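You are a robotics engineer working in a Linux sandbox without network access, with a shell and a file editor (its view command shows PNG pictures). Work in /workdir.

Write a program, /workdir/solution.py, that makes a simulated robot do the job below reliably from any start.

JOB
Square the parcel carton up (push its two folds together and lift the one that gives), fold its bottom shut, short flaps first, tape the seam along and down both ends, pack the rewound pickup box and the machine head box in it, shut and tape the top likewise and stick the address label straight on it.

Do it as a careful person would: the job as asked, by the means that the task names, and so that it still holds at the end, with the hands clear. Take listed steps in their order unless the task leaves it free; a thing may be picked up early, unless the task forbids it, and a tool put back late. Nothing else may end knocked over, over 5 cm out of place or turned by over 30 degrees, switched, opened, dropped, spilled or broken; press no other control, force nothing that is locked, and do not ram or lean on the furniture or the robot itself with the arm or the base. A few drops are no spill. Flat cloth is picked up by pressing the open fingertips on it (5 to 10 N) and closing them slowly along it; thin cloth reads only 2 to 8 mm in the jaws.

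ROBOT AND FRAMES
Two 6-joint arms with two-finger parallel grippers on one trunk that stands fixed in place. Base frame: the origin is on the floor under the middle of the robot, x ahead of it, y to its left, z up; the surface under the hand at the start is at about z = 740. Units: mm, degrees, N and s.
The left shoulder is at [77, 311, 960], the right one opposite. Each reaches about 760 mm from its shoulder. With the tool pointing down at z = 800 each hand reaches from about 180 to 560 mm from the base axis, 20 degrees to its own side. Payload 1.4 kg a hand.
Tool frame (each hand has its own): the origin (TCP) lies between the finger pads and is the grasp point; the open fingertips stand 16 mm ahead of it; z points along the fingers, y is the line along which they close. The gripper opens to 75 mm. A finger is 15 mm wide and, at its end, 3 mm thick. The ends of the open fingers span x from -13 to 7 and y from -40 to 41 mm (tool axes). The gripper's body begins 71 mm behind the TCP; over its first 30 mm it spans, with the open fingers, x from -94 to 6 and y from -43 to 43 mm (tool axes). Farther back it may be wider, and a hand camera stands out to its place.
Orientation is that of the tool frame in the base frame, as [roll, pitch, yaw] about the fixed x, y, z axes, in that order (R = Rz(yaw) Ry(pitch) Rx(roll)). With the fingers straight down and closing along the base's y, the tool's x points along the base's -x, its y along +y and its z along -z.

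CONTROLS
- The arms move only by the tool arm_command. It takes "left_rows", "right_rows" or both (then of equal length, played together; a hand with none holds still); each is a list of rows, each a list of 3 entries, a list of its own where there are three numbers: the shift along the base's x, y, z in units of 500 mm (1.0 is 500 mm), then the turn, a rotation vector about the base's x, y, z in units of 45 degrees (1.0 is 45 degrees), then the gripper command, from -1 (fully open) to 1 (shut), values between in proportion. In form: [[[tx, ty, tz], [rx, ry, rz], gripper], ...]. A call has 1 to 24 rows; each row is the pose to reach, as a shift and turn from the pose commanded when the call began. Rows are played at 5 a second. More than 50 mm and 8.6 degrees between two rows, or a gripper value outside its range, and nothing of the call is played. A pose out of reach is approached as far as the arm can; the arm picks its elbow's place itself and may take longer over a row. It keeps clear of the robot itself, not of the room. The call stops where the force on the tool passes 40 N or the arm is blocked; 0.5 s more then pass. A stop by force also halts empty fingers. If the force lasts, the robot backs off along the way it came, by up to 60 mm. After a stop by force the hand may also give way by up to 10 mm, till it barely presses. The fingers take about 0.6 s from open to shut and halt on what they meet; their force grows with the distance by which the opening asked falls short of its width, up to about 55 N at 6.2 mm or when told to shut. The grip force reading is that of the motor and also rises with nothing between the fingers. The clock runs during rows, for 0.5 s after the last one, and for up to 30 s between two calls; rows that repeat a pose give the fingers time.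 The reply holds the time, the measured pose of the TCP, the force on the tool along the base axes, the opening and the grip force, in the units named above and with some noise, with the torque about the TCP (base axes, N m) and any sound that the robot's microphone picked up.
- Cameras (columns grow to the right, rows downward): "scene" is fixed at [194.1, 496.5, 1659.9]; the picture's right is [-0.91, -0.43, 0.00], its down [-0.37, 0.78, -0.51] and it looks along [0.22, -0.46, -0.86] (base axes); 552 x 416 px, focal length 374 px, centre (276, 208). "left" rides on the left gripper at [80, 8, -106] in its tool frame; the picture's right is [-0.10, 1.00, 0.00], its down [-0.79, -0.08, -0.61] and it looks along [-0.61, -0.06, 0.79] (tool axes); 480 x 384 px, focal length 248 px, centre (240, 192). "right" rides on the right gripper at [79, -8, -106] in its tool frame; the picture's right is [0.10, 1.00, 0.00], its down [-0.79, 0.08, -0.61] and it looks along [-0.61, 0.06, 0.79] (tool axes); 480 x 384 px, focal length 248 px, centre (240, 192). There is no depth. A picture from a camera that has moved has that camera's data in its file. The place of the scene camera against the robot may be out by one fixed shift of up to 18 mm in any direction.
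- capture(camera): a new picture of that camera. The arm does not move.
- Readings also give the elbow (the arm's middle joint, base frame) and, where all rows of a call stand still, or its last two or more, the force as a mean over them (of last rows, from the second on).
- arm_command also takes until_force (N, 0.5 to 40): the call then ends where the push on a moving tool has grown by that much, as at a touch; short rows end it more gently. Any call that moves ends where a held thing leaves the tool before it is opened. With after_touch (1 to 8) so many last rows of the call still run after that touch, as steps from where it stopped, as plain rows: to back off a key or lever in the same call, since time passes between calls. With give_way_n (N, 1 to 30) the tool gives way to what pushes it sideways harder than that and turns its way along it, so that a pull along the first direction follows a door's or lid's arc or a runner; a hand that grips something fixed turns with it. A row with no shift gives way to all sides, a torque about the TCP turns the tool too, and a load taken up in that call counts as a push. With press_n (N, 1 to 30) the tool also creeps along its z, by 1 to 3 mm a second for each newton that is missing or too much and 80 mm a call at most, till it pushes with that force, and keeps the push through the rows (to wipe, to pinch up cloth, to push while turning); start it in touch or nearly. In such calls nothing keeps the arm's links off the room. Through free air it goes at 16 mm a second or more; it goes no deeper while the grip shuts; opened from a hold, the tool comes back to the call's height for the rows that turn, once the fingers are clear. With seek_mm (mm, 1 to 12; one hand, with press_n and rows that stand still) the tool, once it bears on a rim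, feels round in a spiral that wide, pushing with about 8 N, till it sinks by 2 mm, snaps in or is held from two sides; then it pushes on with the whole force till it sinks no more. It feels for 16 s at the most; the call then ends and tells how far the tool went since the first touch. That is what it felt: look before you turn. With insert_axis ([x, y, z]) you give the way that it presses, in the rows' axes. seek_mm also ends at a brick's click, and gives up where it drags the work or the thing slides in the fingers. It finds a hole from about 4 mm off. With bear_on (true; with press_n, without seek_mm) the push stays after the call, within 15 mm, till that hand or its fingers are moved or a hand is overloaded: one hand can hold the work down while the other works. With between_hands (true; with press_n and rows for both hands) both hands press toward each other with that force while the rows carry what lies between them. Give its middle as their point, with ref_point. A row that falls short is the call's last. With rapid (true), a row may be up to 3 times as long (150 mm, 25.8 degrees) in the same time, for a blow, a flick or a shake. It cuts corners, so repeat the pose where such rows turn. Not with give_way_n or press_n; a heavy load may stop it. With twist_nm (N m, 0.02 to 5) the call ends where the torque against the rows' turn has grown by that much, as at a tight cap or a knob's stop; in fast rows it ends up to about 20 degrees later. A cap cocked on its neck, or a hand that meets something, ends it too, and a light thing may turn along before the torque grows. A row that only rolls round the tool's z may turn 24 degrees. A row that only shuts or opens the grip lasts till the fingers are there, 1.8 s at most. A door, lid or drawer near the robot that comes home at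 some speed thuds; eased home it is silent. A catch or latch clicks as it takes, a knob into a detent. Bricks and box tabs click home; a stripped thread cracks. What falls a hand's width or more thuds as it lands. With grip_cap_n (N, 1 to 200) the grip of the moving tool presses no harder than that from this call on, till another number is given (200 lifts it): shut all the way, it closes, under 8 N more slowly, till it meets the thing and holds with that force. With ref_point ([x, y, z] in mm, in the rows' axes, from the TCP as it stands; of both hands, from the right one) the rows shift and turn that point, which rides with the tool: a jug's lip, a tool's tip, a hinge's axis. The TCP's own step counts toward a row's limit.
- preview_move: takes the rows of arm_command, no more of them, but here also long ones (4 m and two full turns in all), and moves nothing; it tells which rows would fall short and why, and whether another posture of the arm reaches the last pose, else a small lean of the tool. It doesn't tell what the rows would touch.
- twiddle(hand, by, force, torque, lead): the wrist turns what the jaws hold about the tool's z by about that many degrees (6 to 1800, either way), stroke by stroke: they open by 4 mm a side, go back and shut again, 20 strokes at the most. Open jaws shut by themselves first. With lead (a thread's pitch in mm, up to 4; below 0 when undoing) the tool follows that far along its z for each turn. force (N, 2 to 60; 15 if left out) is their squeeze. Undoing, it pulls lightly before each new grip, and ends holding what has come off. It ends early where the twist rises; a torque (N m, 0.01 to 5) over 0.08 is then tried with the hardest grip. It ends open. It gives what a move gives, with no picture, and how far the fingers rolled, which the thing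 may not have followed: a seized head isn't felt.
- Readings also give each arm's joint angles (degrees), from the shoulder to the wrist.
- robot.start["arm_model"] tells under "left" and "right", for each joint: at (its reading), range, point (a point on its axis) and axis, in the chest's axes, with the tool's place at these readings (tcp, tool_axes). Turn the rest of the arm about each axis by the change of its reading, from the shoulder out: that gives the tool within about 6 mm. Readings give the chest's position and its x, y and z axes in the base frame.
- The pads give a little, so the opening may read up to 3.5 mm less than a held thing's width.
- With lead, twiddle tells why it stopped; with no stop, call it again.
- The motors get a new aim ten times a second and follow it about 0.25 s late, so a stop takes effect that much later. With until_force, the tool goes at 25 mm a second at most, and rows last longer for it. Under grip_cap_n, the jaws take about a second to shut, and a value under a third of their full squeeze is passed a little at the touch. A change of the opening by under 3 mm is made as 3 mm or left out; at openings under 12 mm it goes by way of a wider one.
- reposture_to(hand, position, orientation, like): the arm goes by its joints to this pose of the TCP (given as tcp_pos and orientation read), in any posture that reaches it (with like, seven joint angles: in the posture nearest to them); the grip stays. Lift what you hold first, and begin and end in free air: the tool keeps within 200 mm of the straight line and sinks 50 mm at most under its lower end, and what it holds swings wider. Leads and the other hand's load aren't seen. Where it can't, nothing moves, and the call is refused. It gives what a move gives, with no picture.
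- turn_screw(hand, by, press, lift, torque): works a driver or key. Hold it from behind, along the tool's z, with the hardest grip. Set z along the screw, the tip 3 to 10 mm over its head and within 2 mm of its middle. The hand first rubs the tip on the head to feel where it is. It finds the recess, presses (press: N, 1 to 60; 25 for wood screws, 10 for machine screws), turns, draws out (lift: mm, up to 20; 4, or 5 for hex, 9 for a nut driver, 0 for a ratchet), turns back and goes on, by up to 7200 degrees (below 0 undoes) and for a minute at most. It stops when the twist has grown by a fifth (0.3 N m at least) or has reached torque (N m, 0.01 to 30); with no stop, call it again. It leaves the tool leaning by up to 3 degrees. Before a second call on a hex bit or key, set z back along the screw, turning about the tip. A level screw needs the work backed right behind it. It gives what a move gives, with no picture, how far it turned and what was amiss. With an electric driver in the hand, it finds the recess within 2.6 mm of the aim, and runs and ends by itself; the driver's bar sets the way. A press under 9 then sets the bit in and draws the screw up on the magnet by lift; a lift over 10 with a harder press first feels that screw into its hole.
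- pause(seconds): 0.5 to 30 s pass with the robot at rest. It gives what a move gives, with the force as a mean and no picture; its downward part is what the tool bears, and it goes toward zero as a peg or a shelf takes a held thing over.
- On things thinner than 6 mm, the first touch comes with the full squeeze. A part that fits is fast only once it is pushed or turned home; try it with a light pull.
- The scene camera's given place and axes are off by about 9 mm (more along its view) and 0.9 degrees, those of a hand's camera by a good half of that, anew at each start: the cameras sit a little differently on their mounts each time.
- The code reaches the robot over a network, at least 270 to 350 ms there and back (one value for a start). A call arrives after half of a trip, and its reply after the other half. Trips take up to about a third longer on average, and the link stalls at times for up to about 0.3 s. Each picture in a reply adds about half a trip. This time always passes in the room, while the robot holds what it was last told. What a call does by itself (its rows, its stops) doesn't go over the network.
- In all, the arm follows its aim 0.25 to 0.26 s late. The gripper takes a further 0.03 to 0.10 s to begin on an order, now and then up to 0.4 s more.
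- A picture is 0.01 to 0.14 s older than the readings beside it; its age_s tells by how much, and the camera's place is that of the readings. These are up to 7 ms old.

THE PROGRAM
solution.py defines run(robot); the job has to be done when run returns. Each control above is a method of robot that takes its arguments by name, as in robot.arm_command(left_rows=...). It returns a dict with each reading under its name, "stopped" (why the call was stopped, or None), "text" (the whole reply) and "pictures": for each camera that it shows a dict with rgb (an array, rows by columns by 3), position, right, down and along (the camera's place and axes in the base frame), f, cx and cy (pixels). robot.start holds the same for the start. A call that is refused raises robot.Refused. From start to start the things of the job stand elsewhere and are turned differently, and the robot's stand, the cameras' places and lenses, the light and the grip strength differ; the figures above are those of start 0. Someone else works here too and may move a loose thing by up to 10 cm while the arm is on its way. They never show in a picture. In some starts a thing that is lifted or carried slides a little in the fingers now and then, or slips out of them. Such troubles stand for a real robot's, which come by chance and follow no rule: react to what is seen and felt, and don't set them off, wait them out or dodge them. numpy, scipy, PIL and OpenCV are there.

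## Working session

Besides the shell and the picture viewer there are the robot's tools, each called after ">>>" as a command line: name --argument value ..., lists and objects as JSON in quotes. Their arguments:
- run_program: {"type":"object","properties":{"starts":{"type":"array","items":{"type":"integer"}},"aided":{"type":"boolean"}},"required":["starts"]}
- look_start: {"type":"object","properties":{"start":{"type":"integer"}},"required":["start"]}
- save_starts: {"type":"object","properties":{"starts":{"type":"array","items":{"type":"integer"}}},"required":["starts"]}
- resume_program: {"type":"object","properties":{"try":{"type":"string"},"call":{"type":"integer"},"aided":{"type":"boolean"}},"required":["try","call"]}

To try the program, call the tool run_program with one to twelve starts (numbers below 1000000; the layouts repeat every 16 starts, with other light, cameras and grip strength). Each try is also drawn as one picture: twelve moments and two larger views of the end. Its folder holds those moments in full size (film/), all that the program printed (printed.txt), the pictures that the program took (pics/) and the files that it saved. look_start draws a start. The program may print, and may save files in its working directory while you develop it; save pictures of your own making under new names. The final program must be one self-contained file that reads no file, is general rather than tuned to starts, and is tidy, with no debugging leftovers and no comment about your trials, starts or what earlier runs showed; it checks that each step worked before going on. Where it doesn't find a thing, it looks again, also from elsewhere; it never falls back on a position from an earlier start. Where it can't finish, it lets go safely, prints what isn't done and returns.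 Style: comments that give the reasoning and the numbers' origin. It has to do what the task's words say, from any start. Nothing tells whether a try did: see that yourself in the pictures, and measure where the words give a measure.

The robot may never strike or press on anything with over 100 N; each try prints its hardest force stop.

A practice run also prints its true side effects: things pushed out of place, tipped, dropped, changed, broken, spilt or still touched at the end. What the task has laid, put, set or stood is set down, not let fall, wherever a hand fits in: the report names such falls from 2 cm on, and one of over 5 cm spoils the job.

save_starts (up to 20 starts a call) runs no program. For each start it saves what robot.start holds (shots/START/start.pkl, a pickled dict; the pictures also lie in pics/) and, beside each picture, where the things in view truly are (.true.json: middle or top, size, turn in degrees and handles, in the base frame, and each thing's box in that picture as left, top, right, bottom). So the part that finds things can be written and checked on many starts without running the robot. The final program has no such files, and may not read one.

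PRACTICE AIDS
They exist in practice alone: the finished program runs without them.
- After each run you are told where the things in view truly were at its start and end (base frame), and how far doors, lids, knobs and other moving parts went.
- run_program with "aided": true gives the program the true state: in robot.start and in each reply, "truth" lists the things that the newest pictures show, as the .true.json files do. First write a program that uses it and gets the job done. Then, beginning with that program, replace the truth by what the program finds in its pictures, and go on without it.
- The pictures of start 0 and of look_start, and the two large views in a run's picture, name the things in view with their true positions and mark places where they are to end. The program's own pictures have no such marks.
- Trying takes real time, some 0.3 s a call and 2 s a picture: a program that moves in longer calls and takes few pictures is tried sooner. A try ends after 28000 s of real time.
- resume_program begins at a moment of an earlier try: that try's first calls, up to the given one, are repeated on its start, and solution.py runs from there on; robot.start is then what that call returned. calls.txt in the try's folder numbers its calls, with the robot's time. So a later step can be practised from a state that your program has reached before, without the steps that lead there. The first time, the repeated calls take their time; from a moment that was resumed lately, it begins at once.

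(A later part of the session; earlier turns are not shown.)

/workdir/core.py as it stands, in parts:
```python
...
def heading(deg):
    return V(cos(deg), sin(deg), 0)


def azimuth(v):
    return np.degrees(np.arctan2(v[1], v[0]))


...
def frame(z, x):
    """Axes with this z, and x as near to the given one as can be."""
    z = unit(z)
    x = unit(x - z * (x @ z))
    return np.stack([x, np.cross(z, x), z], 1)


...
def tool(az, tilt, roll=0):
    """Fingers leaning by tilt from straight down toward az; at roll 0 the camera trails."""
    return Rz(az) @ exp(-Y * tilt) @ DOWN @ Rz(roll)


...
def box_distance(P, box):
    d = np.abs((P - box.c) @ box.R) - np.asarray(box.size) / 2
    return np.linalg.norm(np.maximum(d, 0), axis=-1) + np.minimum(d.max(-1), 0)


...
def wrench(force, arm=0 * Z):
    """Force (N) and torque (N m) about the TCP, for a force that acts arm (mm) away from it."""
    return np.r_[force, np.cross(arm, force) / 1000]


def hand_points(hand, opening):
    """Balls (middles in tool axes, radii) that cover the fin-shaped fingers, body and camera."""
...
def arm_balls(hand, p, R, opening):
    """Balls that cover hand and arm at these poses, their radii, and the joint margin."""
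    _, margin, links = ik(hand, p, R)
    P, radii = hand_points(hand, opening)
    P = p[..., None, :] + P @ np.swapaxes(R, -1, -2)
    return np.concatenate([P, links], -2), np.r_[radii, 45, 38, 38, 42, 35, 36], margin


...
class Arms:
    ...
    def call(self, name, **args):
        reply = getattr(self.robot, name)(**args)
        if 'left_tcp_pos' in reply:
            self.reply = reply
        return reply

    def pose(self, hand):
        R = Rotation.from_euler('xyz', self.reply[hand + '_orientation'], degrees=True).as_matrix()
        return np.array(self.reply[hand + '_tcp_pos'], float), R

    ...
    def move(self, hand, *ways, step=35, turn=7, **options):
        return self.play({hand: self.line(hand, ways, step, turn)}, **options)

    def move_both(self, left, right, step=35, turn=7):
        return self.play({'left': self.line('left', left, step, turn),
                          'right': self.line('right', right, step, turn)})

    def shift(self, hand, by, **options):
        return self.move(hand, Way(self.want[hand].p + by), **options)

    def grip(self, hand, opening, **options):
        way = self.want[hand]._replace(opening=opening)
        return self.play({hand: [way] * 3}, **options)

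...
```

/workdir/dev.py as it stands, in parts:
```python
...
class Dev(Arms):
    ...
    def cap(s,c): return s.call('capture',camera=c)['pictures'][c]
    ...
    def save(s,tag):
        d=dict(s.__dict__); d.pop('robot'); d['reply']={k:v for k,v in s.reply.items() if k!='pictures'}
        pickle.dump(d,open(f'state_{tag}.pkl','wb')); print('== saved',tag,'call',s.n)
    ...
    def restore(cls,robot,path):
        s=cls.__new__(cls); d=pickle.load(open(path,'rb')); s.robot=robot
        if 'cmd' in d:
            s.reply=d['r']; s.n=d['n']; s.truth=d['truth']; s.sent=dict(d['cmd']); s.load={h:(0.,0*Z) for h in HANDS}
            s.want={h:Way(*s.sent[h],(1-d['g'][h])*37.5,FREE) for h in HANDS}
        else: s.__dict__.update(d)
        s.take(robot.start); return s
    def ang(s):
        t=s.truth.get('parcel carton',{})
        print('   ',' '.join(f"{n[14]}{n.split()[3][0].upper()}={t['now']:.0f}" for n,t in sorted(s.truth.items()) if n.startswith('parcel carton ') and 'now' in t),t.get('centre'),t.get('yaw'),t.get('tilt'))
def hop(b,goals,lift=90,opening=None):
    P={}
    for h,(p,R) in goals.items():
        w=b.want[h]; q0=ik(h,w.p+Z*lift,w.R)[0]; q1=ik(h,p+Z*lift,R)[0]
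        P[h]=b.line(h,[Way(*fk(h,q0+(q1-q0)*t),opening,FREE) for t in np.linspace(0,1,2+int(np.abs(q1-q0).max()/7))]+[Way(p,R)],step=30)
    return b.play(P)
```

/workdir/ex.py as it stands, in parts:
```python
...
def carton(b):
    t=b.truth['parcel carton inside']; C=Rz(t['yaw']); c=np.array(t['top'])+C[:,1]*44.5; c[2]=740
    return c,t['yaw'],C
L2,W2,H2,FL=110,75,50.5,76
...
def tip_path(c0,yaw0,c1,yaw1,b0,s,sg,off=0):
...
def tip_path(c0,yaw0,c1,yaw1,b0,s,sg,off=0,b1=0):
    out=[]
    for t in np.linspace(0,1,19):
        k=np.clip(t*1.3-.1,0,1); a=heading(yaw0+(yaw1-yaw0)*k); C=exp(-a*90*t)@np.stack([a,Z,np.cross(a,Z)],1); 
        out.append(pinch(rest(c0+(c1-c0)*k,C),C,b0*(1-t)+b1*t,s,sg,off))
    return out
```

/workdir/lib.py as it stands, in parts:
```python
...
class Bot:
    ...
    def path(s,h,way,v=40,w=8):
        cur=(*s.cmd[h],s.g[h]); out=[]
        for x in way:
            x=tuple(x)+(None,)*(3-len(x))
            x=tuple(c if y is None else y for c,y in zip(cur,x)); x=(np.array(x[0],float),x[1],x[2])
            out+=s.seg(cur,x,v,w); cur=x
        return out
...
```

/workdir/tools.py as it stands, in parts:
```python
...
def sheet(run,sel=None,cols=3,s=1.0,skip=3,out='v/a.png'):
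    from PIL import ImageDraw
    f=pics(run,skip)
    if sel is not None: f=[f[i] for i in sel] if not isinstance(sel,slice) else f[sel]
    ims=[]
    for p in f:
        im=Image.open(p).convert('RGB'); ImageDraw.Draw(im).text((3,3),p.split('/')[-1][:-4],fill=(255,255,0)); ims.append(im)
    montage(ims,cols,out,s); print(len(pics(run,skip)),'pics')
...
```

```bash
cd /workdir; cat > solution.py <<'E'
import sys; sys.path.insert(0,'/workdir')
from ex import *
def run(robot):
    b=Dev.restore(robot,'/workdir/runs/013_start3/state_end.pkl')
    b.move_both([Way(b.want['left'].p+V(0,60,120))],[Way(b.pose('right')[0]+V(0,-20,100))]); b.cap('scene'); b.ang()
    c,yaw,C=carton(b); c0=c+C[:,0]*13
    P=tip_path(c0,yaw,V(345,-150,0),-90,30,-15,-1); p,R=P[0]
    hop(b,{'right':(p-R[:,2]*70,R)},lift=60,opening=75); b.cap('right')
    b.move('right',Way(p),step=15); b.cap('scene'); b.grip('right',0); b.cap('scene'); b.ang(); b.save('pinch')
    for k in(1,7,13):
        b.move('right',*[Way(*x) for x in P[k:k+6]],step=15); b.cap('scene'); b.ang()
    b.save('stood')
    b.grip('right',50); b.cap('scene'); b.ang()
E
```

```text
(no output)
```

>>> resume_program --try "013_start3" --call 46 --aided true

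```text
start 3: the program ran to its end; ended at 109 s after 17 calls; force stops 0; side effects: parcel back bottom is still touched; picture: runs/025_start3/film.png
truly, at the start (base frame, mm): parcel carton middle [375.0, -42.0, 742.0], turned -99.0 degrees; rewound pickup box middle [441.0, 300.0, 772.0], turned 10.0 degrees; parcel carton inside top [331.0, -35.0, 818.0], turned -99.0 degrees; machine head box middle [458.0, 211.0, 769.0], turned 10.0 degrees; address label middle [602.0, 283.0, 827.0], turned -80.0 degrees; parcel carton front bottom flap middle [288.0, -28.0, 742.0], turned to 0.0 degrees (shut 90.0, open 0.0); parcel carton left bottom flap middle [297.0, 6.0, 748.0], turned to 0.0 degrees (shut 90.0, open 0.0); parcel carton left wall middle [381.0, -7.0, 748.0], turned to 2.0 degrees (shut 90.0, open 0.0); parcel carton back bottom flap middle [264.0, -176.0, 751.0], turned to 0.0 degrees (shut 90.0, open 0.0); parcel carton back wall middle [352.0, -190.0, 751.0], turned to 178.0 degrees (shut 90.0, open 0.0); parcel carton front top flap middle [463.0, -56.0, 742.0], turned to 0.0 degrees (shut 90.0, open 0.0); parcel carton left top flap middle [465.0, -20.0, 748.0], turned to 0.0 degrees (shut 90.0, open 0.0); parcel carton back top flap middle [439.0, -204.0, 751.0], turned to 0.0 degrees (shut 90.0, open 0.0); olive work board middle [536.0, 271.0, 746.0], turned -80.0 degrees; label feeder middle [628.0, 288.0, 789.0], turned -80.0 degrees; red tape gun middle [434.0, -450.0, 769.0], turned -22.0 degrees
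truly, at the end (base frame, mm): parcel carton middle [341.0, -100.0, 843.0], turned -93.0 degrees; rewound pickup box middle [441.0, 300.0, 772.0], turned 10.0 degrees; parcel carton inside top [378.0, -102.0, 923.0], turned -93.0 degrees; machine head box middle [458.0, 211.0, 769.0], turned 10.0 degrees; address label middle [602.0, 283.0, 827.0], turned -80.0 degrees; parcel carton back bottom flap middle [407.0, -162.0, 999.0], turned to -6.7 degrees (shut 90.0, open 0.0); parcel carton back wall middle [454.0, -164.0, 924.0], turned to 113.0 degrees (shut 90.0, open 0.0); parcel carton right bottom flap middle [342.0, -241.0, 952.0], turned to 0.4 degrees (shut 90.0, open 0.0); parcel carton right wall middle [391.0, -244.0, 883.0], turned to 67.0 degrees (shut 90.0, open 0.0); parcel carton left wall middle [404.0, -21.0, 884.0], turned to 67.0 degrees (shut 90.0, open 0.0); parcel carton left bottom flap middle [355.0, -18.0, 953.0], turned to -0.3 degrees (shut 90.0, open 0.0); parcel carton back top flap middle [504.0, -167.0, 851.0], turned to 0.0 degrees (shut 90.0, open 0.0); parcel carton front bottom flap middle [290.0, -97.0, 916.0], turned to 0.7 degrees (shut 90.0, open 0.0); parcel carton left top flap middle [453.0, -22.0, 814.0], turned to -1.4 degrees (shut 90.0, open 0.0); parcel carton right top flap middle [439.0, -246.0, 813.0], turned to 0.0 degrees (shut 90.0, open 0.0); parcel carton front top flap middle [393.0, -103.0, 771.0], turned to 2.9 degrees (shut 90.0, open 0.0)
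truly, parts that move: parcel carton front bottom flap turns from 90 (shut) to 0 (open) degrees: 0 at the start, 0 to 0.7 on the way, 0.7 at the end; parcel carton left bottom flap turns from 90 (shut) to 0 (open) degrees: 0 at the start, -0.3 to 0 on the way, -0.3 at the end; parcel carton left wall turns from 90 (shut) to 0 (open) degrees: 2 at the start, 2 to 87.4 on the way, 67 at the end; parcel carton back bottom flap turns from 90 (shut) to 0 (open) degrees: 0 at the start, -23.4 to 0 on the way, -6.7 at the end; parcel carton back wall turns from 90 (shut) to 0 (open) degrees: 178 at the start, 92.6 to 178 on the way, 113 at the end; parcel carton front top flap turns from 90 (shut) to 0 (open) degrees: 0 at the start, 0 to 3.3 on the way, 2.9 at the end; parcel carton left top flap turns from 90 (shut) to 0 (open) degrees: 0 at the start, -1.8 to 0 on the way, -1.4 at the end; parcel carton back top flap turns from 90 (shut) to 0 (open) degrees: 0 at the start, 0 to 0 on the way, 0 at the end
#47 t84 l [390. 125. 879.] e [-2.1  1.7 -4.6] [0.5 0.6 0.2] F [0.1 0.5 1.5] op 0.0 m 44.0
#47 t84 r [ 368. -184. 1006.] e [2.6 2.8 0.4] [1.  0.4 0.2] F [-0.  -1.3  0.2] op 0.0 m 20.0
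    bB=-0 bT=0 bW=100 fB=1 fT=0 lB=-0 lT=0 lW=80 rB=0 rT=-0 rW=80 [370.0, -100.0, 742.0] -98.0 0
#50 t92 r [ 208. -110.  949.] e [-1.9 -1.2 -0.8] [-0.   0.   0.1] F [ 3.2  0.8 -1.3] op 75.0 m 28.0
#52 t95 r [271. -99. 916.] e [ 0.6  0.6 -0.3] [ 0.2 -0.2  0.1] F [-2.  -0.5  0.5] op 75.0 m 25.0
#54 t97 r [ 273. -103.  922.] e [ 2.9 -3.5  5.2] [-0.6 -2.5 -1.3] F [-2.2  0.5 -2. ] op 2.8 m 25.0
    bB=-23 bT=0 bW=108 fB=1 fT=2 lB=-0 lT=0 lW=72 rB=0 rT=-0 rW=72 [377.0, -94.0, 744.0] -103.0 2
== saved pinch call 55
#56 t101 r [ 320. -121. 1002.] e [2.9 0.6 2.6] [ 0.8 -1.3 -0.6] F [-1.6 -0.1  0. ] op 2.6 m 49.0
    bB=-16 bT=0 bW=109 fB=1 fT=3 lB=-0 lT=0 lW=71 rB=0 rT=-0 rW=71 [333.0, -86.0, 804.0] -98.0 31
#58 t103 r [ 380. -138. 1027.] e [10.6  3.8  7.3] [ 1.4 -3.1 -0.5] F [-1.7 -0.5 -0.8] op 2.6 m 31.0
    bB=-15 bT=0 bW=110 fB=1 fT=3 lB=-0 lT=0 lW=70 rB=0 rT=-0 rW=70 [330.0, -97.0, 836.0] -94.0 50
#60 t106 r [ 460. -148. 1010.] e [41.2  1.7 37.5] [  2.1 -13.4  -0.5] F [ -3.2   1.4 -10.1] op 2.6 m 14.0
    bB=-2 bT=0 bW=113 fB=1 fT=3 lB=-0 lT=-2 lW=67 rB=0 rT=0 rW=67 [364.0, -102.0, 855.0] -92.0 71
== saved stood call 61
#62 t108 r [ 421. -154.  973.] e [ 2.6 -3.7  0. ] [-0.4 -1.1  0.1] F [-0.8  0.5  0.2] op 50.4 m 14.0
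    bB=-7 bT=0 bW=113 fB=1 fT=3 lB=-0 lT=-1 lW=67 rB=0 rT=0 rW=67 [341.0, -100.0, 843.0] -93.0 55
```

```bash
cd /workdir; python -c "
from tools import *
sheet(25,None,4,0.7,skip=0)"; ls runs/025_start3/pics | grep png
```

```text
8 pics
065_scene.png
069_right.png
072_scene.png
074_scene.png
076_scene.png
078_scene.png
080_scene.png
082_scene.png
```

View /workdir/v/a.png

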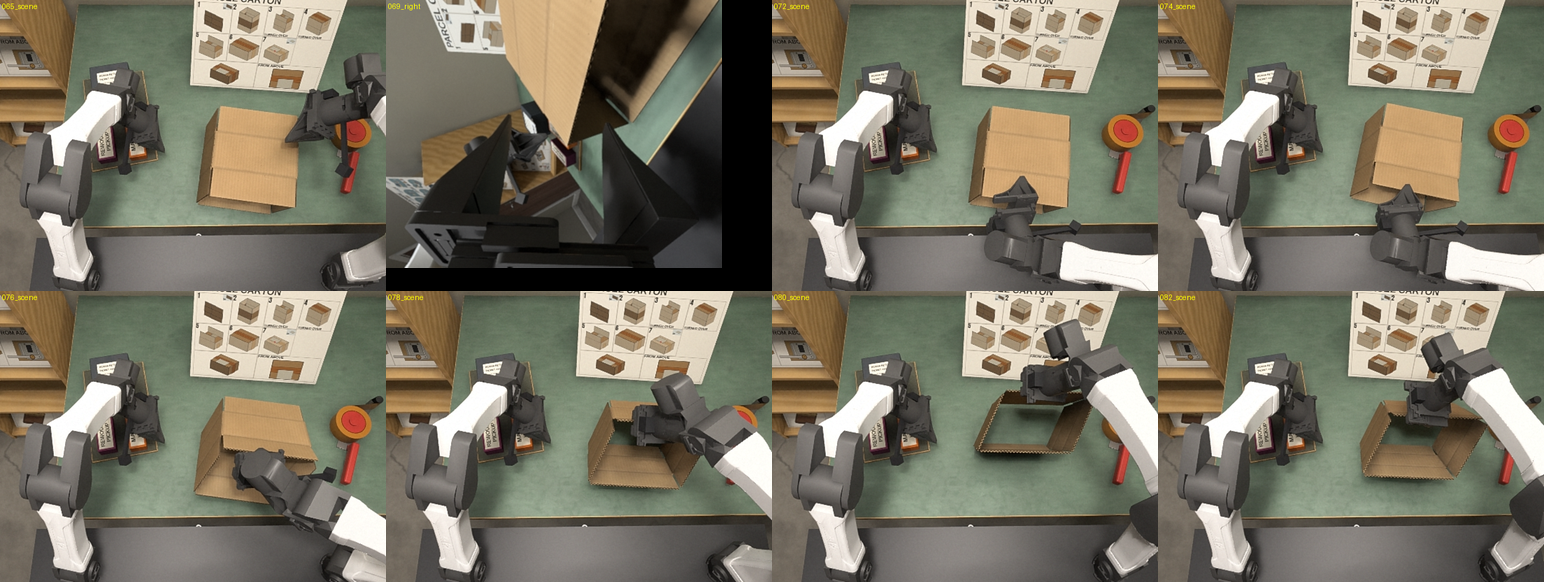

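```bash
cd /workdir; cat > solution.py <<'E'
import sys; sys.path.insert(0,'/workdir')
from ex import *
def run(robot):
    b=Dev.restore(robot,'/workdir/runs/025_start3/state_pinch.pkl')
    w=b.want['right']; a=heading(-100); th0=74
    def arc(t,N=3,dz=0): return Way(w.p+a*150*(cos(t)-cos(th0))+Z*(150*(sin(t)-sin(th0))+dz-5),w.R,0,wrench(-Z*N))
    for lo,hi in((74,90),(90,105),(105,118)):
        b.move('right',*[arc(t) for t in np.linspace(lo,hi,5)],step=8); b.cap('scene'); b.ang()
    b.move('right',*[arc(t,0) for t in np.linspace(118,92,6)],step=8); b.cap('scene'); b.ang()
    b.save('over')
    c,yaw,C=carton(b); p0,R0=b.want['right'][:2]
    P=tip_path(c,yaw,V(345,-150,0),-90,30,-15,-1); d=p0-P[0][0]; print(d); d[2]=0
    P=[(p+d*(1-i/18)+Z*min(12*i,25),R) for i,(p,R) in enumerate(P)]
    for k in(1,7,13):
        b.move('right',*[Way(*x) for x in P[k:k+6]],step=15); b.cap('scene'); b.ang()
    b.shift('right',-Z*27,step=8); b.cap('scene'); b.ang()
    b.save('stood')
    b.grip('right',50); b.shift('right',Z*55); b.cap('scene'); b.ang(); b.save('free')
E
```

```text
(no output)
```

>>> resume_program --try "025_start3" --call 9 --aided true

```text
start 3: the program ran to its end; ended at 53 s after 22 calls; force stops 1, the hardest at 42 N; side effects: parcel is still touched; picture: runs/026_start3/film.png
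truly, at the start (base frame, mm): parcel carton middle [375.0, -42.0, 742.0], turned -99.0 degrees; rewound pickup box middle [441.0, 300.0, 772.0], turned 10.0 degrees; parcel carton inside top [331.0, -35.0, 818.0], turned -99.0 degrees; machine head box middle [458.0, 211.0, 769.0], turned 10.0 degrees; address label middle [602.0, 283.0, 827.0], turned -80.0 degrees; parcel carton front bottom flap middle [288.0, -28.0, 742.0], turned to 0.0 degrees (shut 90.0, open 0.0); parcel carton left bottom flap middle [297.0, 6.0, 748.0], turned to 0.0 degrees (shut 90.0, open 0.0); parcel carton left wall middle [381.0, -7.0, 748.0], turned to 2.0 degrees (shut 90.0, open 0.0); parcel carton back bottom flap middle [264.0, -176.0, 751.0], turned to 0.0 degrees (shut 90.0, open 0.0); parcel carton back wall middle [352.0, -190.0, 751.0], turned to 178.0 degrees (shut 90.0, open 0.0); parcel carton front top flap middle [463.0, -56.0, 742.0], turned to 0.0 degrees (shut 90.0, open 0.0); parcel carton left top flap middle [465.0, -20.0, 748.0], turned to 0.0 degrees (shut 90.0, open 0.0); parcel carton back top flap middle [439.0, -204.0, 751.0], turned to 0.0 degrees (shut 90.0, open 0.0); olive work board middle [536.0, 271.0, 746.0], turned -80.0 degrees; label feeder middle [628.0, 288.0, 789.0], turned -80.0 degrees; red tape gun middle [434.0, -450.0, 769.0], turned -22.0 degrees
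truly, at the end (base frame, mm): parcel carton middle [344.0, -25.0, 745.0], turned -116.0 degrees; rewound pickup box middle [441.0, 300.0, 772.0], turned 10.0 degrees; parcel carton inside top [303.0, -8.0, 821.0], turned -116.0 degrees; machine head box middle [458.0, 211.0, 769.0], turned 10.0 degrees; address label middle [602.0, 283.0, 827.0], turned -80.0 degrees; parcel carton left wall middle [360.0, 6.0, 752.0], turned to 2.0 degrees (shut 90.0, open 0.0); parcel carton left bottom flap middle [284.0, 44.0, 753.0], turned to -0.4 degrees (shut 90.0, open 0.0); parcel carton left top flap middle [436.0, -32.0, 752.0], turned to 0.0 degrees (shut 90.0, open 0.0); parcel carton front bottom flap middle [265.0, 14.0, 745.0], turned to 0.4 degrees (shut 90.0, open 0.0); parcel carton front top flap middle [424.0, -65.0, 745.0], turned to 0.0 degrees (shut 90.0, open 0.0); olive work board middle [536.0, 271.0, 746.0], turned -80.0 degrees; parcel carton back wall middle [277.0, -160.0, 750.0], turned to 178.0 degrees (shut 90.0, open 0.0); parcel carton back bottom flap middle [198.0, -120.0, 750.0], turned to 0.1 degrees (shut 90.0, open 0.0); parcel carton back top flap middle [357.0, -199.0, 750.0], turned to 0.1 degrees (shut 90.0, open 0.0); label feeder middle [628.0, 288.0, 789.0], turned -80.0 degrees; carton leaflet middle [738.0, -174.0, 873.0], turned -94.0 degrees
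truly, parts that move: parcel carton front bottom flap turns from 90 (shut) to 0 (open) degrees: 0 at the start, 0 to 5.6 on the way, 0.4 at the end; parcel carton left bottom flap turns from 90 (shut) to 0 (open) degrees: 0 at the start, -4.1 to 0 on the way, -0.4 at the end; parcel carton left wall turns from 90 (shut) to 0 (open) degrees: 2 at the start, 2 to 16.1 on the way, 2 at the end; parcel carton back bottom flap turns from 90 (shut) to 0 (open) degrees: 0 at the start, 0 to 3.9 on the way, 0.1 at the end; parcel carton back wall turns from 90 (shut) to 0 (open) degrees: 178 at the start, 163.9 to 178 on the way, 178 at the end; parcel carton front top flap turns from 90 (shut) to 0 (open) degrees: 0 at the start, 0 to 0 on the way, 0 at the end; parcel carton left top flap turns from 90 (shut) to 0 (open) degrees: 0 at the start, 0 to 0 on the way, 0 at the end; parcel carton back top flap turns from 90 (shut) to 0 (open) degrees: 0 at the start, 0 to 0.1 on the way, 0.1 at the end
0, -39.0, 742.0] -99.0 0
  #60 NOTE stopped in row 4 (right hand): the force on the tool passed its limit at 42 N (the readings are from after the stop); the commanded pose is now the measured one ['stops so far: 1, the hardest at 42 N', 'stopped in row 4 (right hand): the force on the tool passed its limit at 42 N (the readings are from after the stop); the commanded pose is now the measured one']
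#61 t24 r [ 335. -301.  760.] e [0. 0. 0.] [0. 0. 0.] F [ 0.3  0.9 -1.9] op 0.0 m 54.0
    bB=0 bT=0 bW=178 fB=0 fT=0 lB=0 lT=0 lW=2 rB=0 rT=-0 rW=72 [376.0, -36.0, 742.0] -99.0 0
  #63 NOTE None ['stops so far: 1, the hardest at 42 N']
  #64 NOTE None ['stops so far: 1, the hardest at 42 N']
  #65 NOTE None ['stops so far: 1, the hardest at 42 N']
#65 t38 r [276. -49. 912.] e [-2.1  4.4 -5. ] [ 0.2  0.6 -0.7] F [1.1 0.4 0.7] op 0.0 m 35.0
    bB=0 bT=0 bW=178 fB=0 fT=0 lB=-0 lT=0 lW=2 rB=0 rT=-0 rW=72 [345.0, -25.0, 746.0] -117.0 2
== saved over call 66
[ 22.9 -71.2   0.7]
  #67 NOTE None ['stops so far: 1, the hardest at 42 N']
#67 t42 r [ 316.  -98. 1020.] e [-2.5  4.2 -5. ] [-0.1  0.2 -0.6] F [-0.4 -0.   0.9] op 0.0 m 41.0
    bB=0 bT=0 bW=178 fB=0 fT=0 lB=-0 lT=0 lW=2 rB=0 rT=-0 rW=72 [345.0, -25.0, 745.0] -117.0 2
  #69 NOTE None ['stops so far: 1, the hardest at 42 N']
#69 t44 r [ 368. -143. 1042.] e [-3.4  4.2 -3.3] [ 0.   0.3 -1. ] F [-0.2 -0.2  0.7] op 0.0 m 25.0
    bB=0 bT=0 bW=178 fB=0 fT=0 lB=-0 lT=0 lW=2 rB=0 rT=-0 rW=72 [345.0, -25.0, 745.0] -117.0 2
  #71 NOTE None ['stops so far: 1, the hardest at 42 N']
#71 t47 r [ 415. -146.  996.] e [-3.4  4.  -2.4] [-0.5  0.4 -0.5] F [ 0.  -0.2  1. ] op 0.0 m 7.0
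    bB=0 bT=0 bW=178 fB=0 fT=0 lB=-0 lT=0 lW=2 rB=0 rT=-0 rW=72 [344.0, -25.0, 745.0] -116.0 2
  #73 NOTE None ['stops so far: 1, the hardest at 42 N']
#73 t49 r [ 416. -147.  968.] e [-2.6  3.4 -3.3] [-0.7  0.8 -0.6] F [ 0.2 -0.   1.3] op 0.0 m 14.0
    bB=0 bT=0 bW=178 fB=0 fT=0 lB=-0 lT=0 lW=2 rB=0 rT=-0 rW=72 [344.0, -25.0, 745.0] -116.0 2
== saved stood call 74
  #75 NOTE None ['stops so far: 1, the hardest at 42 N']
#75 t51 r [ 416. -147.  966.] e [-2.8  2.9 -5.5] [-0.6  0.6 -0.6] F [-0.2 -0.2  2.3] op 49.6 m 14.0
  UNREACHABLE right 1 2 [ 23.  27.  59.  88.  14. -67.] -0.0
  #76 NOTE None ['stops so far: 1, the hardest at 42 N']
#76 t52 r [ 419. -146. 1025.] e [ 0.5  4.2 -0.9] [-0.  -0.9 -0.6] F [-0.1 -0.1  0.4] op 49.6 m 1.0
    bB=0 bT=0 bW=178 fB=0 fT=0 lB=-0 lT=0 lW=2 rB=0 rT=-0 rW=72 [344.0, -25.0, 745.0] -116.0 2
== saved free call 77
```

>>> resume_program --try "025_start3" --call 55 --aided true

```text
start 3: the program ran to its end; ended at 127 s after 19 calls; force stops 0; side effects: none; picture: runs/027_start3/film.png
truly, at the start (base frame, mm): parcel carton middle [375.0, -42.0, 742.0], turned -99.0 degrees; rewound pickup box middle [441.0, 300.0, 772.0], turned 10.0 degrees; parcel carton inside top [331.0, -35.0, 818.0], turned -99.0 degrees; machine head box middle [458.0, 211.0, 769.0], turned 10.0 degrees; address label middle [602.0, 283.0, 827.0], turned -80.0 degrees; parcel carton front bottom flap middle [288.0, -28.0, 742.0], turned to 0.0 degrees (shut 90.0, open 0.0); parcel carton left bottom flap middle [297.0, 6.0, 748.0], turned to 0.0 degrees (shut 90.0, open 0.0); parcel carton left wall middle [381.0, -7.0, 748.0], turned to 2.0 degrees (shut 90.0, open 0.0); parcel carton back bottom flap middle [264.0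, -176.0, 751.0], turned to 0.0 degrees (shut 90.0, open 0.0); parcel carton back wall middle [352.0, -190.0, 751.0], turned to 178.0 degrees (shut 90.0, open 0.0); parcel carton front top flap middle [463.0, -56.0, 742.0], turned to 0.0 degrees (shut 90.0, open 0.0); parcel carton left top flap middle [465.0, -20.0, 748.0], turned to 0.0 degrees (shut 90.0, open 0.0); parcel carton back top flap middle [439.0, -204.0, 751.0], turned to 0.0 degrees (shut 90.0, open 0.0); olive work board middle [536.0, 271.0, 746.0], turned -80.0 degrees; label feeder middle [628.0, 288.0, 789.0], turned -80.0 degrees; red tape gun middle [434.0, -450.0, 769.0], turned -22.0 degrees
truly, at the end (base frame, mm): parcel carton middle [295.0, -130.0, 866.0], turned -91.0 degrees; rewound pickup box middle [441.0, 300.0, 772.0], turned 10.0 degrees; parcel carton inside top [372.0, -130.0, 911.0], turned -91.0 degrees; machine head box middle [458.0, 211.0, 769.0], turned 10.0 degrees; address label middle [602.0, 283.0, 827.0], turned -80.0 degrees; parcel carton back bottom flap middle [445.0, -159.0, 955.0], turned to 1.5 degrees (shut 90.0, open 0.0); parcel carton left bottom flap middle [372.0, -33.0, 951.0], turned to -0.3 degrees (shut 90.0, open 0.0); parcel carton right bottom flap middle [369.0, -256.0, 951.0], turned to 0.4 degrees (shut 90.0, open 0.0); parcel carton front bottom flap middle [295.0, -130.0, 955.0], turned to 0.7 degrees (shut 90.0, open 0.0); parcel carton left wall middle [372.0, -33.0, 866.0], turned to 79.1 degrees (shut 90.0, open 0.0); parcel carton back wall middle [446.0, -159.0, 866.0], turned to 100.9 degrees (shut 90.0, open 0.0); parcel carton left top flap middle [372.0, -33.0, 782.0], turned to 0.0 degrees (shut 90.0, open 0.0); parcel carton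 right wall middle [369.0, -256.0, 866.0], turned to 79.1 degrees (shut 90.0, open 0.0); olive work board middle [536.0, 271.0, 746.0], turned -80.0 degrees; parcel carton back top flap middle [446.0, -159.0, 778.0], turned to 0.1 degrees (shut 90.0, open 0.0); parcel carton right top flap middle [369.0, -256.0, 782.0], turned to -0.0 degrees (shut 90.0, open 0.0)
truly, parts that move: parcel carton front bottom flap turns from 90 (shut) to 0 (open) degrees: 0 at the start, 0 to 0.7 on the way, 0.7 at the end; parcel carton left bottom flap turns from 90 (shut) to 0 (open) degrees: 0 at the start, -0.3 to 0 on the way, -0.3 at the end; parcel carton left wall turns from 90 (shut) to 0 (open) degrees: 2 at the start, 2 to 111.6 on the way, 79.1 at the end; parcel carton back bottom flap turns from 90 (shut) to 0 (open) degrees: 0 at the start, -24.7 to 8 on the way, 1.5 at the end; parcel carton back wall turns from 90 (shut) to 0 (open) degrees: 178 at the start, 68.4 to 178 on the way, 100.9 at the end; parcel carton front top flap turns from 90 (shut) to 0 (open) degrees: 0 at the start, 0 to 2.5 on the way, 1.6 at the end; parcel carton left top flap turns from 90 (shut) to 0 (open) degrees: 0 at the start, 0 to 0 on the way, 0 at the end; parcel carton back top flap turns from 90 (shut) to 0 (open) degrees: 0 at the start, 0 to 0.1 on the way, 0.1 at the end
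#56 t101 r [281. -67. 925.] e [ 3.6 -8.   7.7] [-0.9 -3.3 -2. ] F [-1.3  1.1 -5.8] op 2.8 m 34.0
    bB=-23 bT=0 bW=99 fB=1 fT=2 lB=-0 lT=0 lW=81 rB=0 rT=-0 rW=81 [383.0, -85.0, 743.0] -104.0 2
#58 t104 r [289. -26. 924.] e [ 4.6 -5.9 11.5] [-0.8 -3.7 -1.8] F [-0.9  1.  -6.5] op 2.8 m 37.0
    bB=-24 bT=0 bW=83 fB=1 fT=1 lB=-0 lT=0 lW=97 rB=0 rT=-0 rW=97 [383.0, -85.0, 743.0] -103.0 1
#60 t107 r [295.   7. 913.] e [ 5.4 -3.5 13.1] [-0.6 -3.8 -1.5] F [-1.3  0.6 -6.6] op 2.8 m 36.0
    bB=-24 bT=0 bW=68 fB=1 fT=1 lB=-0 lT=0 lW=112 rB=0 rT=-0 rW=112 [384.0, -86.0, 742.0] -103.0 0
#62 t111 r [284. -56. 926.] e [ 5.4 -2.1  9.4] [-0.4 -3.  -1.4] F [-2.9  0.4 -2.3] op 2.8 m 35.0
    bB=-25 bT=0 bW=93 fB=1 fT=1 lB=-0 lT=0 lW=87 rB=0 rT=-0 rW=87 [383.0, -86.0, 743.0] -103.0 1
== saved over call 63
[ 6.3 33.   0.7]
#64 t115 r [ 322.  -91. 1020.] e [-0.7 -0.2 -5.3] [ 0.2  0.1 -0. ] F [-2.1 -0.6  2. ] op 2.6 m 48.0
    bB=-13 bT=0 bW=98 fB=1 fT=2 lB=-0 lT=0 lW=82 rB=0 rT=-0 rW=82 [311.0, -83.0, 817.0] -98.0 37
#66 t117 r [ 369. -128. 1040.] e [-2.6 -0.4 -5.3] [-0.   0.4 -0.1] F [-0.8 -0.4  1.7] op 2.4 m 25.0
    bB=-12 bT=0 bW=98 fB=1 fT=2 lB=-0 lT=0 lW=82 rB=0 rT=-0 rW=82 [290.0, -122.0, 852.0] -93.0 57
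#68 t120 r [ 435. -144. 1012.] e [16.9  6.4 14.2] [ 2.4 -5.7 -0.3] F [-1.9 -0.7 -4.3] op 2.6 m 7.0
    bB=-6 bT=0 bW=98 fB=1 fT=2 lB=-0 lT=0 lW=82 rB=0 rT=-0 rW=82 [311.0, -133.0, 859.0] -91.0 76
#70 t122 r [ 437. -144.  983.] e [18.6  6.4 12.4] [ 2.5 -5.7 -0.1] F [-2.2 -0.9 -3.3] op 2.6 m 14.0
    bB=8 bT=0 bW=100 fB=1 fT=2 lB=-0 lT=0 lW=80 rB=0 rT=-0 rW=80 [295.0, -129.0, 866.0] -91.0 90
== saved stood call 71
#72 t125 r [ 422. -149.  978.] e [3.7 0.7 7.4] [ 1.1 -2.1  0.1] F [-0.5 -0.2 -2.7] op 50.4 m 14.0
  UNREACHABLE right 1 2 [ 23.  27.  59.  88.  14. -67.] -0.0
#73 t126 r [ 424. -147. 1024.] e [ 5.4  2.7 -1.9] [ 0.7 -1.4  0. ] F [-0.6 -0.4  0.9] op 50.4 m 1.0
    bB=2 bT=0 bW=101 fB=1 fT=2 lB=-0 lT=0 lW=79 rB=0 rT=-0 rW=79 [295.0, -130.0, 866.0] -91.0 90
== saved free call 74
```

```bash
cd /workdir; cat >> ex.py <<'E'
# flaps: name -> (outward side vector in carton axes, half length, hinge distance, hinge height)
SIDES={'a+':(X,72,L2-1.7,H2-4),'a-':(-X,72,L2-1.7,H2-4),'w+':(Y,107,W2-1.7,H2),'w-':(-Y,107,W2-1.7,H2)}
def flap_point(c,C,k,ang,r,along=0,out=0):
    n,_,d,h=SIDES[k]; e=Z*cos(ang)-n*sin(ang); f=n*cos(ang)+Z*sin(ang)
    return c+C@(n*d+Z*h+e*r+f*out+np.cross(Z,n)*along)
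def flap_box(c,C,k,ang):
    n,l,d,h=SIDES[k]; e=Z*cos(ang)-n*sin(ang)
    return Box(flap_point(c,C,k,ang,FL/2),C@frame(e,np.cross(Z,n)),(2*l,3.5,FL))
def wall_boxes(c,C):
    return [Box(c+C@(n*d-Z*38),C@frame(Z,np.cross(Z,n)),(2*l+6,3.5,2*H2+76)) for n,l,d,h in SIDES.values()]
GRID=[(az,t,r) for t in range(0,81,10) for az in (range(-180,180,15) if t else [0]) for r in range(-180,180,15)]
GR=np.array([tool(*g) for g in GRID])
def best_R(h,tips,obst,opening=0,touch=None,extra=None,verbose=True):
    tips=np.array(tips); p=tips[None]-(GR@TIP)[:,None]; R=np.broadcast_to(GR[:,None],p.shape+(3,))
    m=ik(h,p,R)[1].min(1); I=np.where(m>4)[0]
    Q,r,_=arm_balls(h,p[I],R[I],opening); P,_=hand_points(h,opening); far=np.r_[P[:,2]<-10,[True]*6]
    d=np.full(len(I),99.)
    for t in range(len(tips)):
        for B in obst[t]: d=np.minimum(d,(box_distance(Q[:,t],B)-r)[:,far].min(1))
        if touch: d=np.minimum(d,(box_distance(Q[:,t],touch[t])-r)[:,far].min(1)+12)
    d=np.minimum(d,(Q[...,2]-r)[...,far].min((1,2))-745)
    sc=np.minimum(m[I],d)+.2*np.minimum(m[I],25)+.2*np.minimum(d,25)
    if extra: sc=sc+extra(GR[I])
    j=sc.argmax(); print(h,'R',GRID[I[j]],'margin',m[I[j]].round(),'clear',d[j].round()); return GR[I[j]]
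def standing(b,top=False):
    T=b.truth; f,k=T['parcel carton']['centre'],T['parcel carton back wall']['centre']
    return (np.array(f,float)+k)/2,Rz(T['parcel carton']['yaw'])
def fold(b,h,c,C,k,state,end=120,r=62,along=0,angs=None):
    A=np.r_[-22,np.linspace(0,end,9)]
    tips=[flap_point(c,C,k,a,r,along,3) for a in A]
    others=[flap_box(c,C,j,v) for j,v in state.items() if j!=k]+wall_boxes(c,C)
    R=best_R(h,tips,[others]*len(A),touch=[flap_box(c,C,k,max(a,0)) for a in A])
    return [(t-R@TIP,R) for t in tips]
E
cat > solution.py <<'E'
import sys; sys.path.insert(0,'/workdir')
from ex import *
def run(robot):
    b=Dev.restore(robot,'/workdir/runs/027_start3/state_free.pkl')
    c,C=standing(b); S=dict.fromkeys(SIDES,0)
    b.move('right',Way(V(380,-260,1060),tool(20,30,-60),0))
    for k in('a+','a-'):
        P=fold(b,'right',c,C,k,S)
        up=lambda x,z:Way(V(x[0][0],x[0][1],z),x[1])
        b.move('right',up(P[0],1040),Way(*P[0]))
        for i in(1,4,7):
            b.move('right',*[Way(*x) for x in P[i:i+3]],step=10); b.cap('scene'); b.ang()
        b.move('right',up(P[-1],1020),step=15); b.cap('scene'); b.ang(); S[k]=90
        c,C=standing(b)
    b.call('pause',seconds=10); b.cap('scene'); b.ang(); b.save('short')
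E
python - <<'E'
import sys; sys.path.insert(0,'/workdir')
from ex import *
import time; t=time.time()
for c,y in[(V(371,-144,866),-91),(V(460,-200,866),-90),(V(460,-200,866),-50),(V(400,-150,866),-50)]:
    S=dict.fromkeys(SIDES,0)
    for k in('a+','a-','w+','w-'):
        fold(None,'right',c,Rz(y),k,S,end=120 if k[0]=='a' else 95); S[k]=90 if k[0]=='a' else 65
    print(time.time()-t)
E
```

```text
right R (45, 10, -30) margin 18.0 clear 16.0
right R (75, 20, -15) margin 23.0 clear 19.0
right R (75, 30, -15) margin 23.0 clear 24.0
right R (15, 40, -75) margin 38.0 clear 28.0
5.780905246734619
right R (-30, 10, -120) margin 16.0 clear 14.0
right R (75, 30, 0) margin 24.0 clear 16.0
right R (45, 20, 135) margin 16.0 clear 18.0
right R (15, 40, -75) margin 43.0 clear 28.0
10.81449556350708
right R (-15, 20, -120) margin 19.0 clear 11.0
right R (-30, 20, 15) margin 17.0 clear 17.0
right R (-15, 30, -105) margin 24.0 clear 20.0
right R (30, 40, 75) margin 52.0 clear 27.0
15.59376859664917
right R (-30, 20, 15) margin 21.0 clear 17.0
right R (0, 10, 45) margin 16.0 clear 15.0
right R (-15, 30, -105) margin 28.0 clear 20.0
right R (30, 40, 75) margin 40.0 clear 27.0
20.75693154335022
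```

>>> resume_program --try "027_start3" --call 74 --aided true

```text
start 3: the program ran to its end; ended at 170 s after 21 calls; force stops 0; side effects: none; picture: runs/028_start3/film.png
truly, at the start (base frame, mm): parcel carton middle [375.0, -42.0, 742.0], turned -99.0 degrees; rewound pickup box middle [441.0, 300.0, 772.0], turned 10.0 degrees; parcel carton inside top [331.0, -35.0, 818.0], turned -99.0 degrees; machine head box middle [458.0, 211.0, 769.0], turned 10.0 degrees; address label middle [602.0, 283.0, 827.0], turned -80.0 degrees; parcel carton front bottom flap middle [288.0, -28.0, 742.0], turned to 0.0 degrees (shut 90.0, open 0.0); parcel carton left bottom flap middle [297.0, 6.0, 748.0], turned to 0.0 degrees (shut 90.0, open 0.0); parcel carton left wall middle [381.0, -7.0, 748.0], turned to 2.0 degrees (shut 90.0, open 0.0); parcel carton back bottom flap middle [264.0, -176.0, 751.0], turned to 0.0 degrees (shut 90.0, open 0.0); parcel carton back wall middle [352.0, -190.0, 751.0], turned to 178.0 degrees (shut 90.0, open 0.0); parcel carton front top flap middle [463.0, -56.0, 742.0], turned to 0.0 degrees (shut 90.0, open 0.0); parcel carton left top flap middle [465.0, -20.0, 748.0], turned to 0.0 degrees (shut 90.0, open 0.0); parcel carton back top flap middle [439.0, -204.0, 751.0], turned to 0.0 degrees (shut 90.0, open 0.0); olive work board middle [536.0, 271.0, 746.0], turned -80.0 degrees; label feeder middle [628.0, 288.0, 789.0], turned -80.0 degrees; red tape gun middle [434.0, -450.0, 769.0], turned -22.0 degrees
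truly, at the end (base frame, mm): parcel carton middle [294.0, -139.0, 866.0], turned -88.0 degrees; rewound pickup box middle [441.0, 300.0, 772.0], turned 10.0 degrees; parcel carton inside top [370.0, -137.0, 911.0], turned -88.0 degrees; machine head box middle [458.0, 211.0, 769.0], turned 10.0 degrees; address label middle [602.0, 283.0, 827.0], turned -80.0 degrees; parcel carton left bottom flap middle [367.0, -36.0, 951.0], turned to 0.8 degrees (shut 90.0, open 0.0); parcel carton left wall middle [367.0, -35.0, 866.0], turned to 82.1 degrees (shut 90.0, open 0.0); parcel carton front bottom flap middle [294.0, -139.0, 955.0], turned to 0.6 degrees (shut 90.0, open 0.0); parcel carton left top flap middle [367.0, -35.0, 782.0], turned to 0.0 degrees (shut 90.0, open 0.0); parcel carton back bottom flap middle [448.0, -155.0, 955.0], turned to -1.7 degrees (shut 90.0, open 0.0); parcel carton back wall middle [447.0, -155.0, 866.0], turned to 97.9 degrees (shut 90.0, open 0.0); olive work board middle [536.0, 271.0, 746.0], turned -80.0 degrees; parcel carton right bottom flap middle [374.0, -249.0, 950.0], turned to 15.1 degrees (shut 90.0, open 0.0); parcel carton front top flap middle [294.0, -139.0, 778.0], turned to -0.3 degrees (shut 90.0, open 0.0); label feeder middle [628.0, 288.0, 789.0], turned -80.0 degrees; parcel carton back top flap middle [446.0, -155.0, 778.0], turned to 1.2 degrees (shut 90.0, open 0.0)
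truly, parts that move: parcel carton front bottom flap turns from 90 (shut) to 0 (open) degrees: 0 at the start, 0 to 0.7 on the way, 0.6 at the end; parcel carton left bottom flap turns from 90 (shut) to 0 (open) degrees: 0 at the start, -0.8 to 7.9 on the way, 0.8 at the end; parcel carton left wall turns from 90 (shut) to 0 (open) degrees: 2 at the start, 2 to 111.6 on the way, 82.1 at the end; parcel carton back bottom flap turns from 90 (shut) to 0 (open) degrees: 0 at the start, -24.7 to 8 on the way, -1.7 at the end; parcel carton back wall turns from 90 (shut) to 0 (open) degrees: 178 at the start, 68.4 to 178 on the way, 97.9 at the end; parcel carton front top flap turns from 90 (shut) to 0 (open) degrees: 0 at the start, -2.7 to 1.9 on the way, -0.3 at the end; parcel carton left top flap turns from 90 (shut) to 0 (open) degrees: 0 at the start, 0 to 0 on the way, 0 at the end; parcel carton back top flap turns from 90 (shut) to 0 (open) degrees: 0 at the start, 0 to 4.9 on the way, 1.2 at the end
#75 t128 r [ 381. -257. 1060.] e [ 1.1  3.4 -0.5] [0.2 0.2 0.1] F [-0.1 -0.2  0.3] op 0.0 m 28.0
right R (45, 10, -30) margin 18.0 clear 16.0
#76 t132 r [ 368. -280.  984.] e [ 1.5  0.6 -0.1] [-0.1  0.1  0. ] F [-0.   0.1  0.1] op 0.0 m 19.0
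#77 t134 r [ 369. -232.  989.] e [ 1.9 -5.9  5.6] [-0.9 -1.5 -0.3] F [-0.1  0.9 -2.6] op 0.0 m 20.0
    bB=1 bT=0 bW=101 fB=1 fT=1 lB=-0 lT=0 lW=79 rB=9 rT=-0 rW=79 [295.0, -99.0, 866.0] -91.0 90
#79 t137 r [ 372. -201.  950.] e [ 4.2 -5.   2.4] [-1.  -0.9 -0.1] F [-0.5  1.1 -0.8] op 0.0 m 28.0
    bB=-2 bT=1 bW=102 fB=1 fT=0 lB=-0 lT=0 lW=78 rB=12 rT=-0 rW=78 [304.0, -43.0, 866.0] -90.0 90
#81 t140 r [ 380. -190.  917.] e [12.8  9.4 16.9] [ 3.  -3.7 -0. ] F [ 0.9 -1.6 -7.8] op 0.0 m 39.0
    bB=-6 bT=2 bW=102 fB=1 fT=-1 lB=-0 lT=0 lW=78 rB=35 rT=-0 rW=78 [305.0, -43.0, 866.0] -90.0 90
#83 t143 r [ 367. -199. 1019.] e [-0.5  0.6 -1.2] [ 0.8 -0.2  0.1] F [-0.2 -0.6  0.7] op 0.0 m 11.0
    bB=-2 bT=1 bW=100 fB=1 fT=0 lB=-0 lT=0 lW=80 rB=15 rT=-0 rW=80 [304.0, -29.0, 866.0] -91.0 90
right R (75, 30, 0) margin 19.0 clear 16.0
#85 t148 r [384.  80. 979.] e [ 4.3 -3.9 -3.5] [-0.2 -0.1 -0.1] F [-0.6 -0.2  0.8] op 0.0 m 19.0
#86 t150 r [382.  36. 986.] e [2.8 7.3 4.3] [ 1.2 -0.8  0.2] F [-0.1 -0.8 -0.3] op 0.0 m 34.0
    bB=-2 bT=1 bW=100 fB=1 fT=0 lB=3 lT=0 lW=80 rB=15 rT=-0 rW=80 [304.0, -63.0, 866.0] -91.0 90
#88 t152 r [388.  23. 981.] e [ 9.4 24.9 35.9] [ 7.1 -4.6  1.7] F [ 1.2 -0.8 -7.3] op 0.0 m 43.0
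    bB=-2 bT=5 bW=95 fB=1 fT=-0 lB=8 lT=0 lW=85 rB=15 rT=-0 rW=85 [307.0, -77.0, 866.0] -91.0 90
#90 t155 r [387.  15. 926.] e [ 9.  12.4 27.8] [ 3.9 -3.   0.3] F [ 1.5  1.7 -7.6] op 0.0 m 53.0
    bB=-2 bT=3 bW=97 fB=1 fT=-3 lB=-1 lT=0 lW=83 rB=15 rT=-0 rW=83 [298.0, -137.0, 868.0] -89.0 90
#92 t158 r [ 379.    6. 1021.] e [0.5 3.3 0.7] [ 0.5 -0.1  0.1] F [-0.  -0.5  0.1] op 0.0 m 26.0
    bB=-2 bT=1 bW=98 fB=1 fT=-0 lB=1 lT=0 lW=82 rB=15 rT=-0 rW=83 [294.0, -139.0, 866.0] -88.0 90
    bB=-2 bT=1 bW=98 fB=1 fT=-0 lB=1 lT=0 lW=82 rB=15 rT=-0 rW=83 [294.0, -139.0, 866.0] -88.0 90
== saved short call 95
```

```bash
cd /workdir; cat >> ex.py <<'E'
def hinge_pt(c,C,k,n_,z_,along=0):
    n,_,d,h=SIDES[k]; return c+C@(n*(d+n_)+Z*(h+z_)+np.cross(Z,n)*along)
def stroke(b,c,C,k,R,end=125,r=55,along=0,n0=25,look=True):
    T=lambda n_,z_:Way(hinge_pt(c,C,k,n_,z_,along)-R@TIP,R,0)
    hop(b,{'right':T(n0,90)[:2]},lift=10,opening=0)
    def rep():
        if look: b.cap('scene'); b.ang()
    b.move('right',T(n0,45),T((n0-r)/2+8,27),step=8); rep()
    b.move('right',T(-r,4),step=8); rep()
    b.move('right',*[T(-r*sin(a),r*cos(a)+4) for a in np.linspace(90,end,4)],step=8); rep()
    b.move('right',T(-r+10,45),step=15); rep()
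    b.move('right',T(-r+10,95),step=25)
E
cat > solution.py <<'E'
import sys; sys.path.insert(0,'/workdir')
from ex import *
def run(robot):
    b=Dev.restore(robot,'/workdir/runs/028_start3/state_short.pkl'); 
    c,C=standing(b); yaw=azimuth(C[:,0])
    stroke(b,c,C,'a+',tool(yaw+180,0),n0=10); b.save('s1')
    c,C=standing(b)
    stroke(b,c,C,'a-',tool(yaw+30,0)); b.save('s2')
E
python - <<'E'
import sys; sys.path.insert(0,'/workdir')
from ex import *
c,C=V(370,-147,866),Rz(-88)
for k,R in(('a+',tool(92,0)),('a-',tool(-58,0)),('w-',tool(2,0)),('w+',tool(2,45,90)),('w+',tool(2,45,-90))):
    print(k,[ik('right',hinge_pt(c,C,k,n,z)-R@TIP,R)[0].round() for n,z in((25,100),(-55,-30))])
E
```

```text
a+ [array([ 12.,  11.,  81.,  88.,   0., -80.]), array([ 25.,  18., 103.,  60.,   0., -67.])]
a- [array([37., 37., 43., 99.,  0., 95.]), array([27., 24., 94., 62.,  0., 85.])]
w- [array([31.,  7., 86., 88.,  0., 29.]), array([25., 23., 94., 63.,  0., 23.])]
w+ [array([ 21.,  -5., 114.,  27., -13., 104.]), array([ 28., -10., 150.,  -2., -18., 109.])]
w+ [array([ 35.,   5., 104.,  32., -23., -65.]), array([ 44.,   2., 138.,   4., -28., -57.])]
```

```bash
cd /workdir; cat >> ex.py <<'E'
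def lean(az,t): return exp(-heading(az+90)*t)
E
sed -i "s/tool(yaw+180,0),n0=10/lean(10,8)@tool(yaw+180,0),n0=10/; s/tool(yaw+30,0))/lean(50,15)@tool(yaw+20,0))/" solution.py; cat solution.py | tail -4
```

```text
    c,C=standing(b); yaw=azimuth(C[:,0])
    stroke(b,c,C,'a+',lean(10,8)@tool(yaw+180,0),n0=10); b.save('s1')
    c,C=standing(b)
    stroke(b,c,C,'a-',lean(50,15)@tool(yaw+20,0)); b.save('s2')
```

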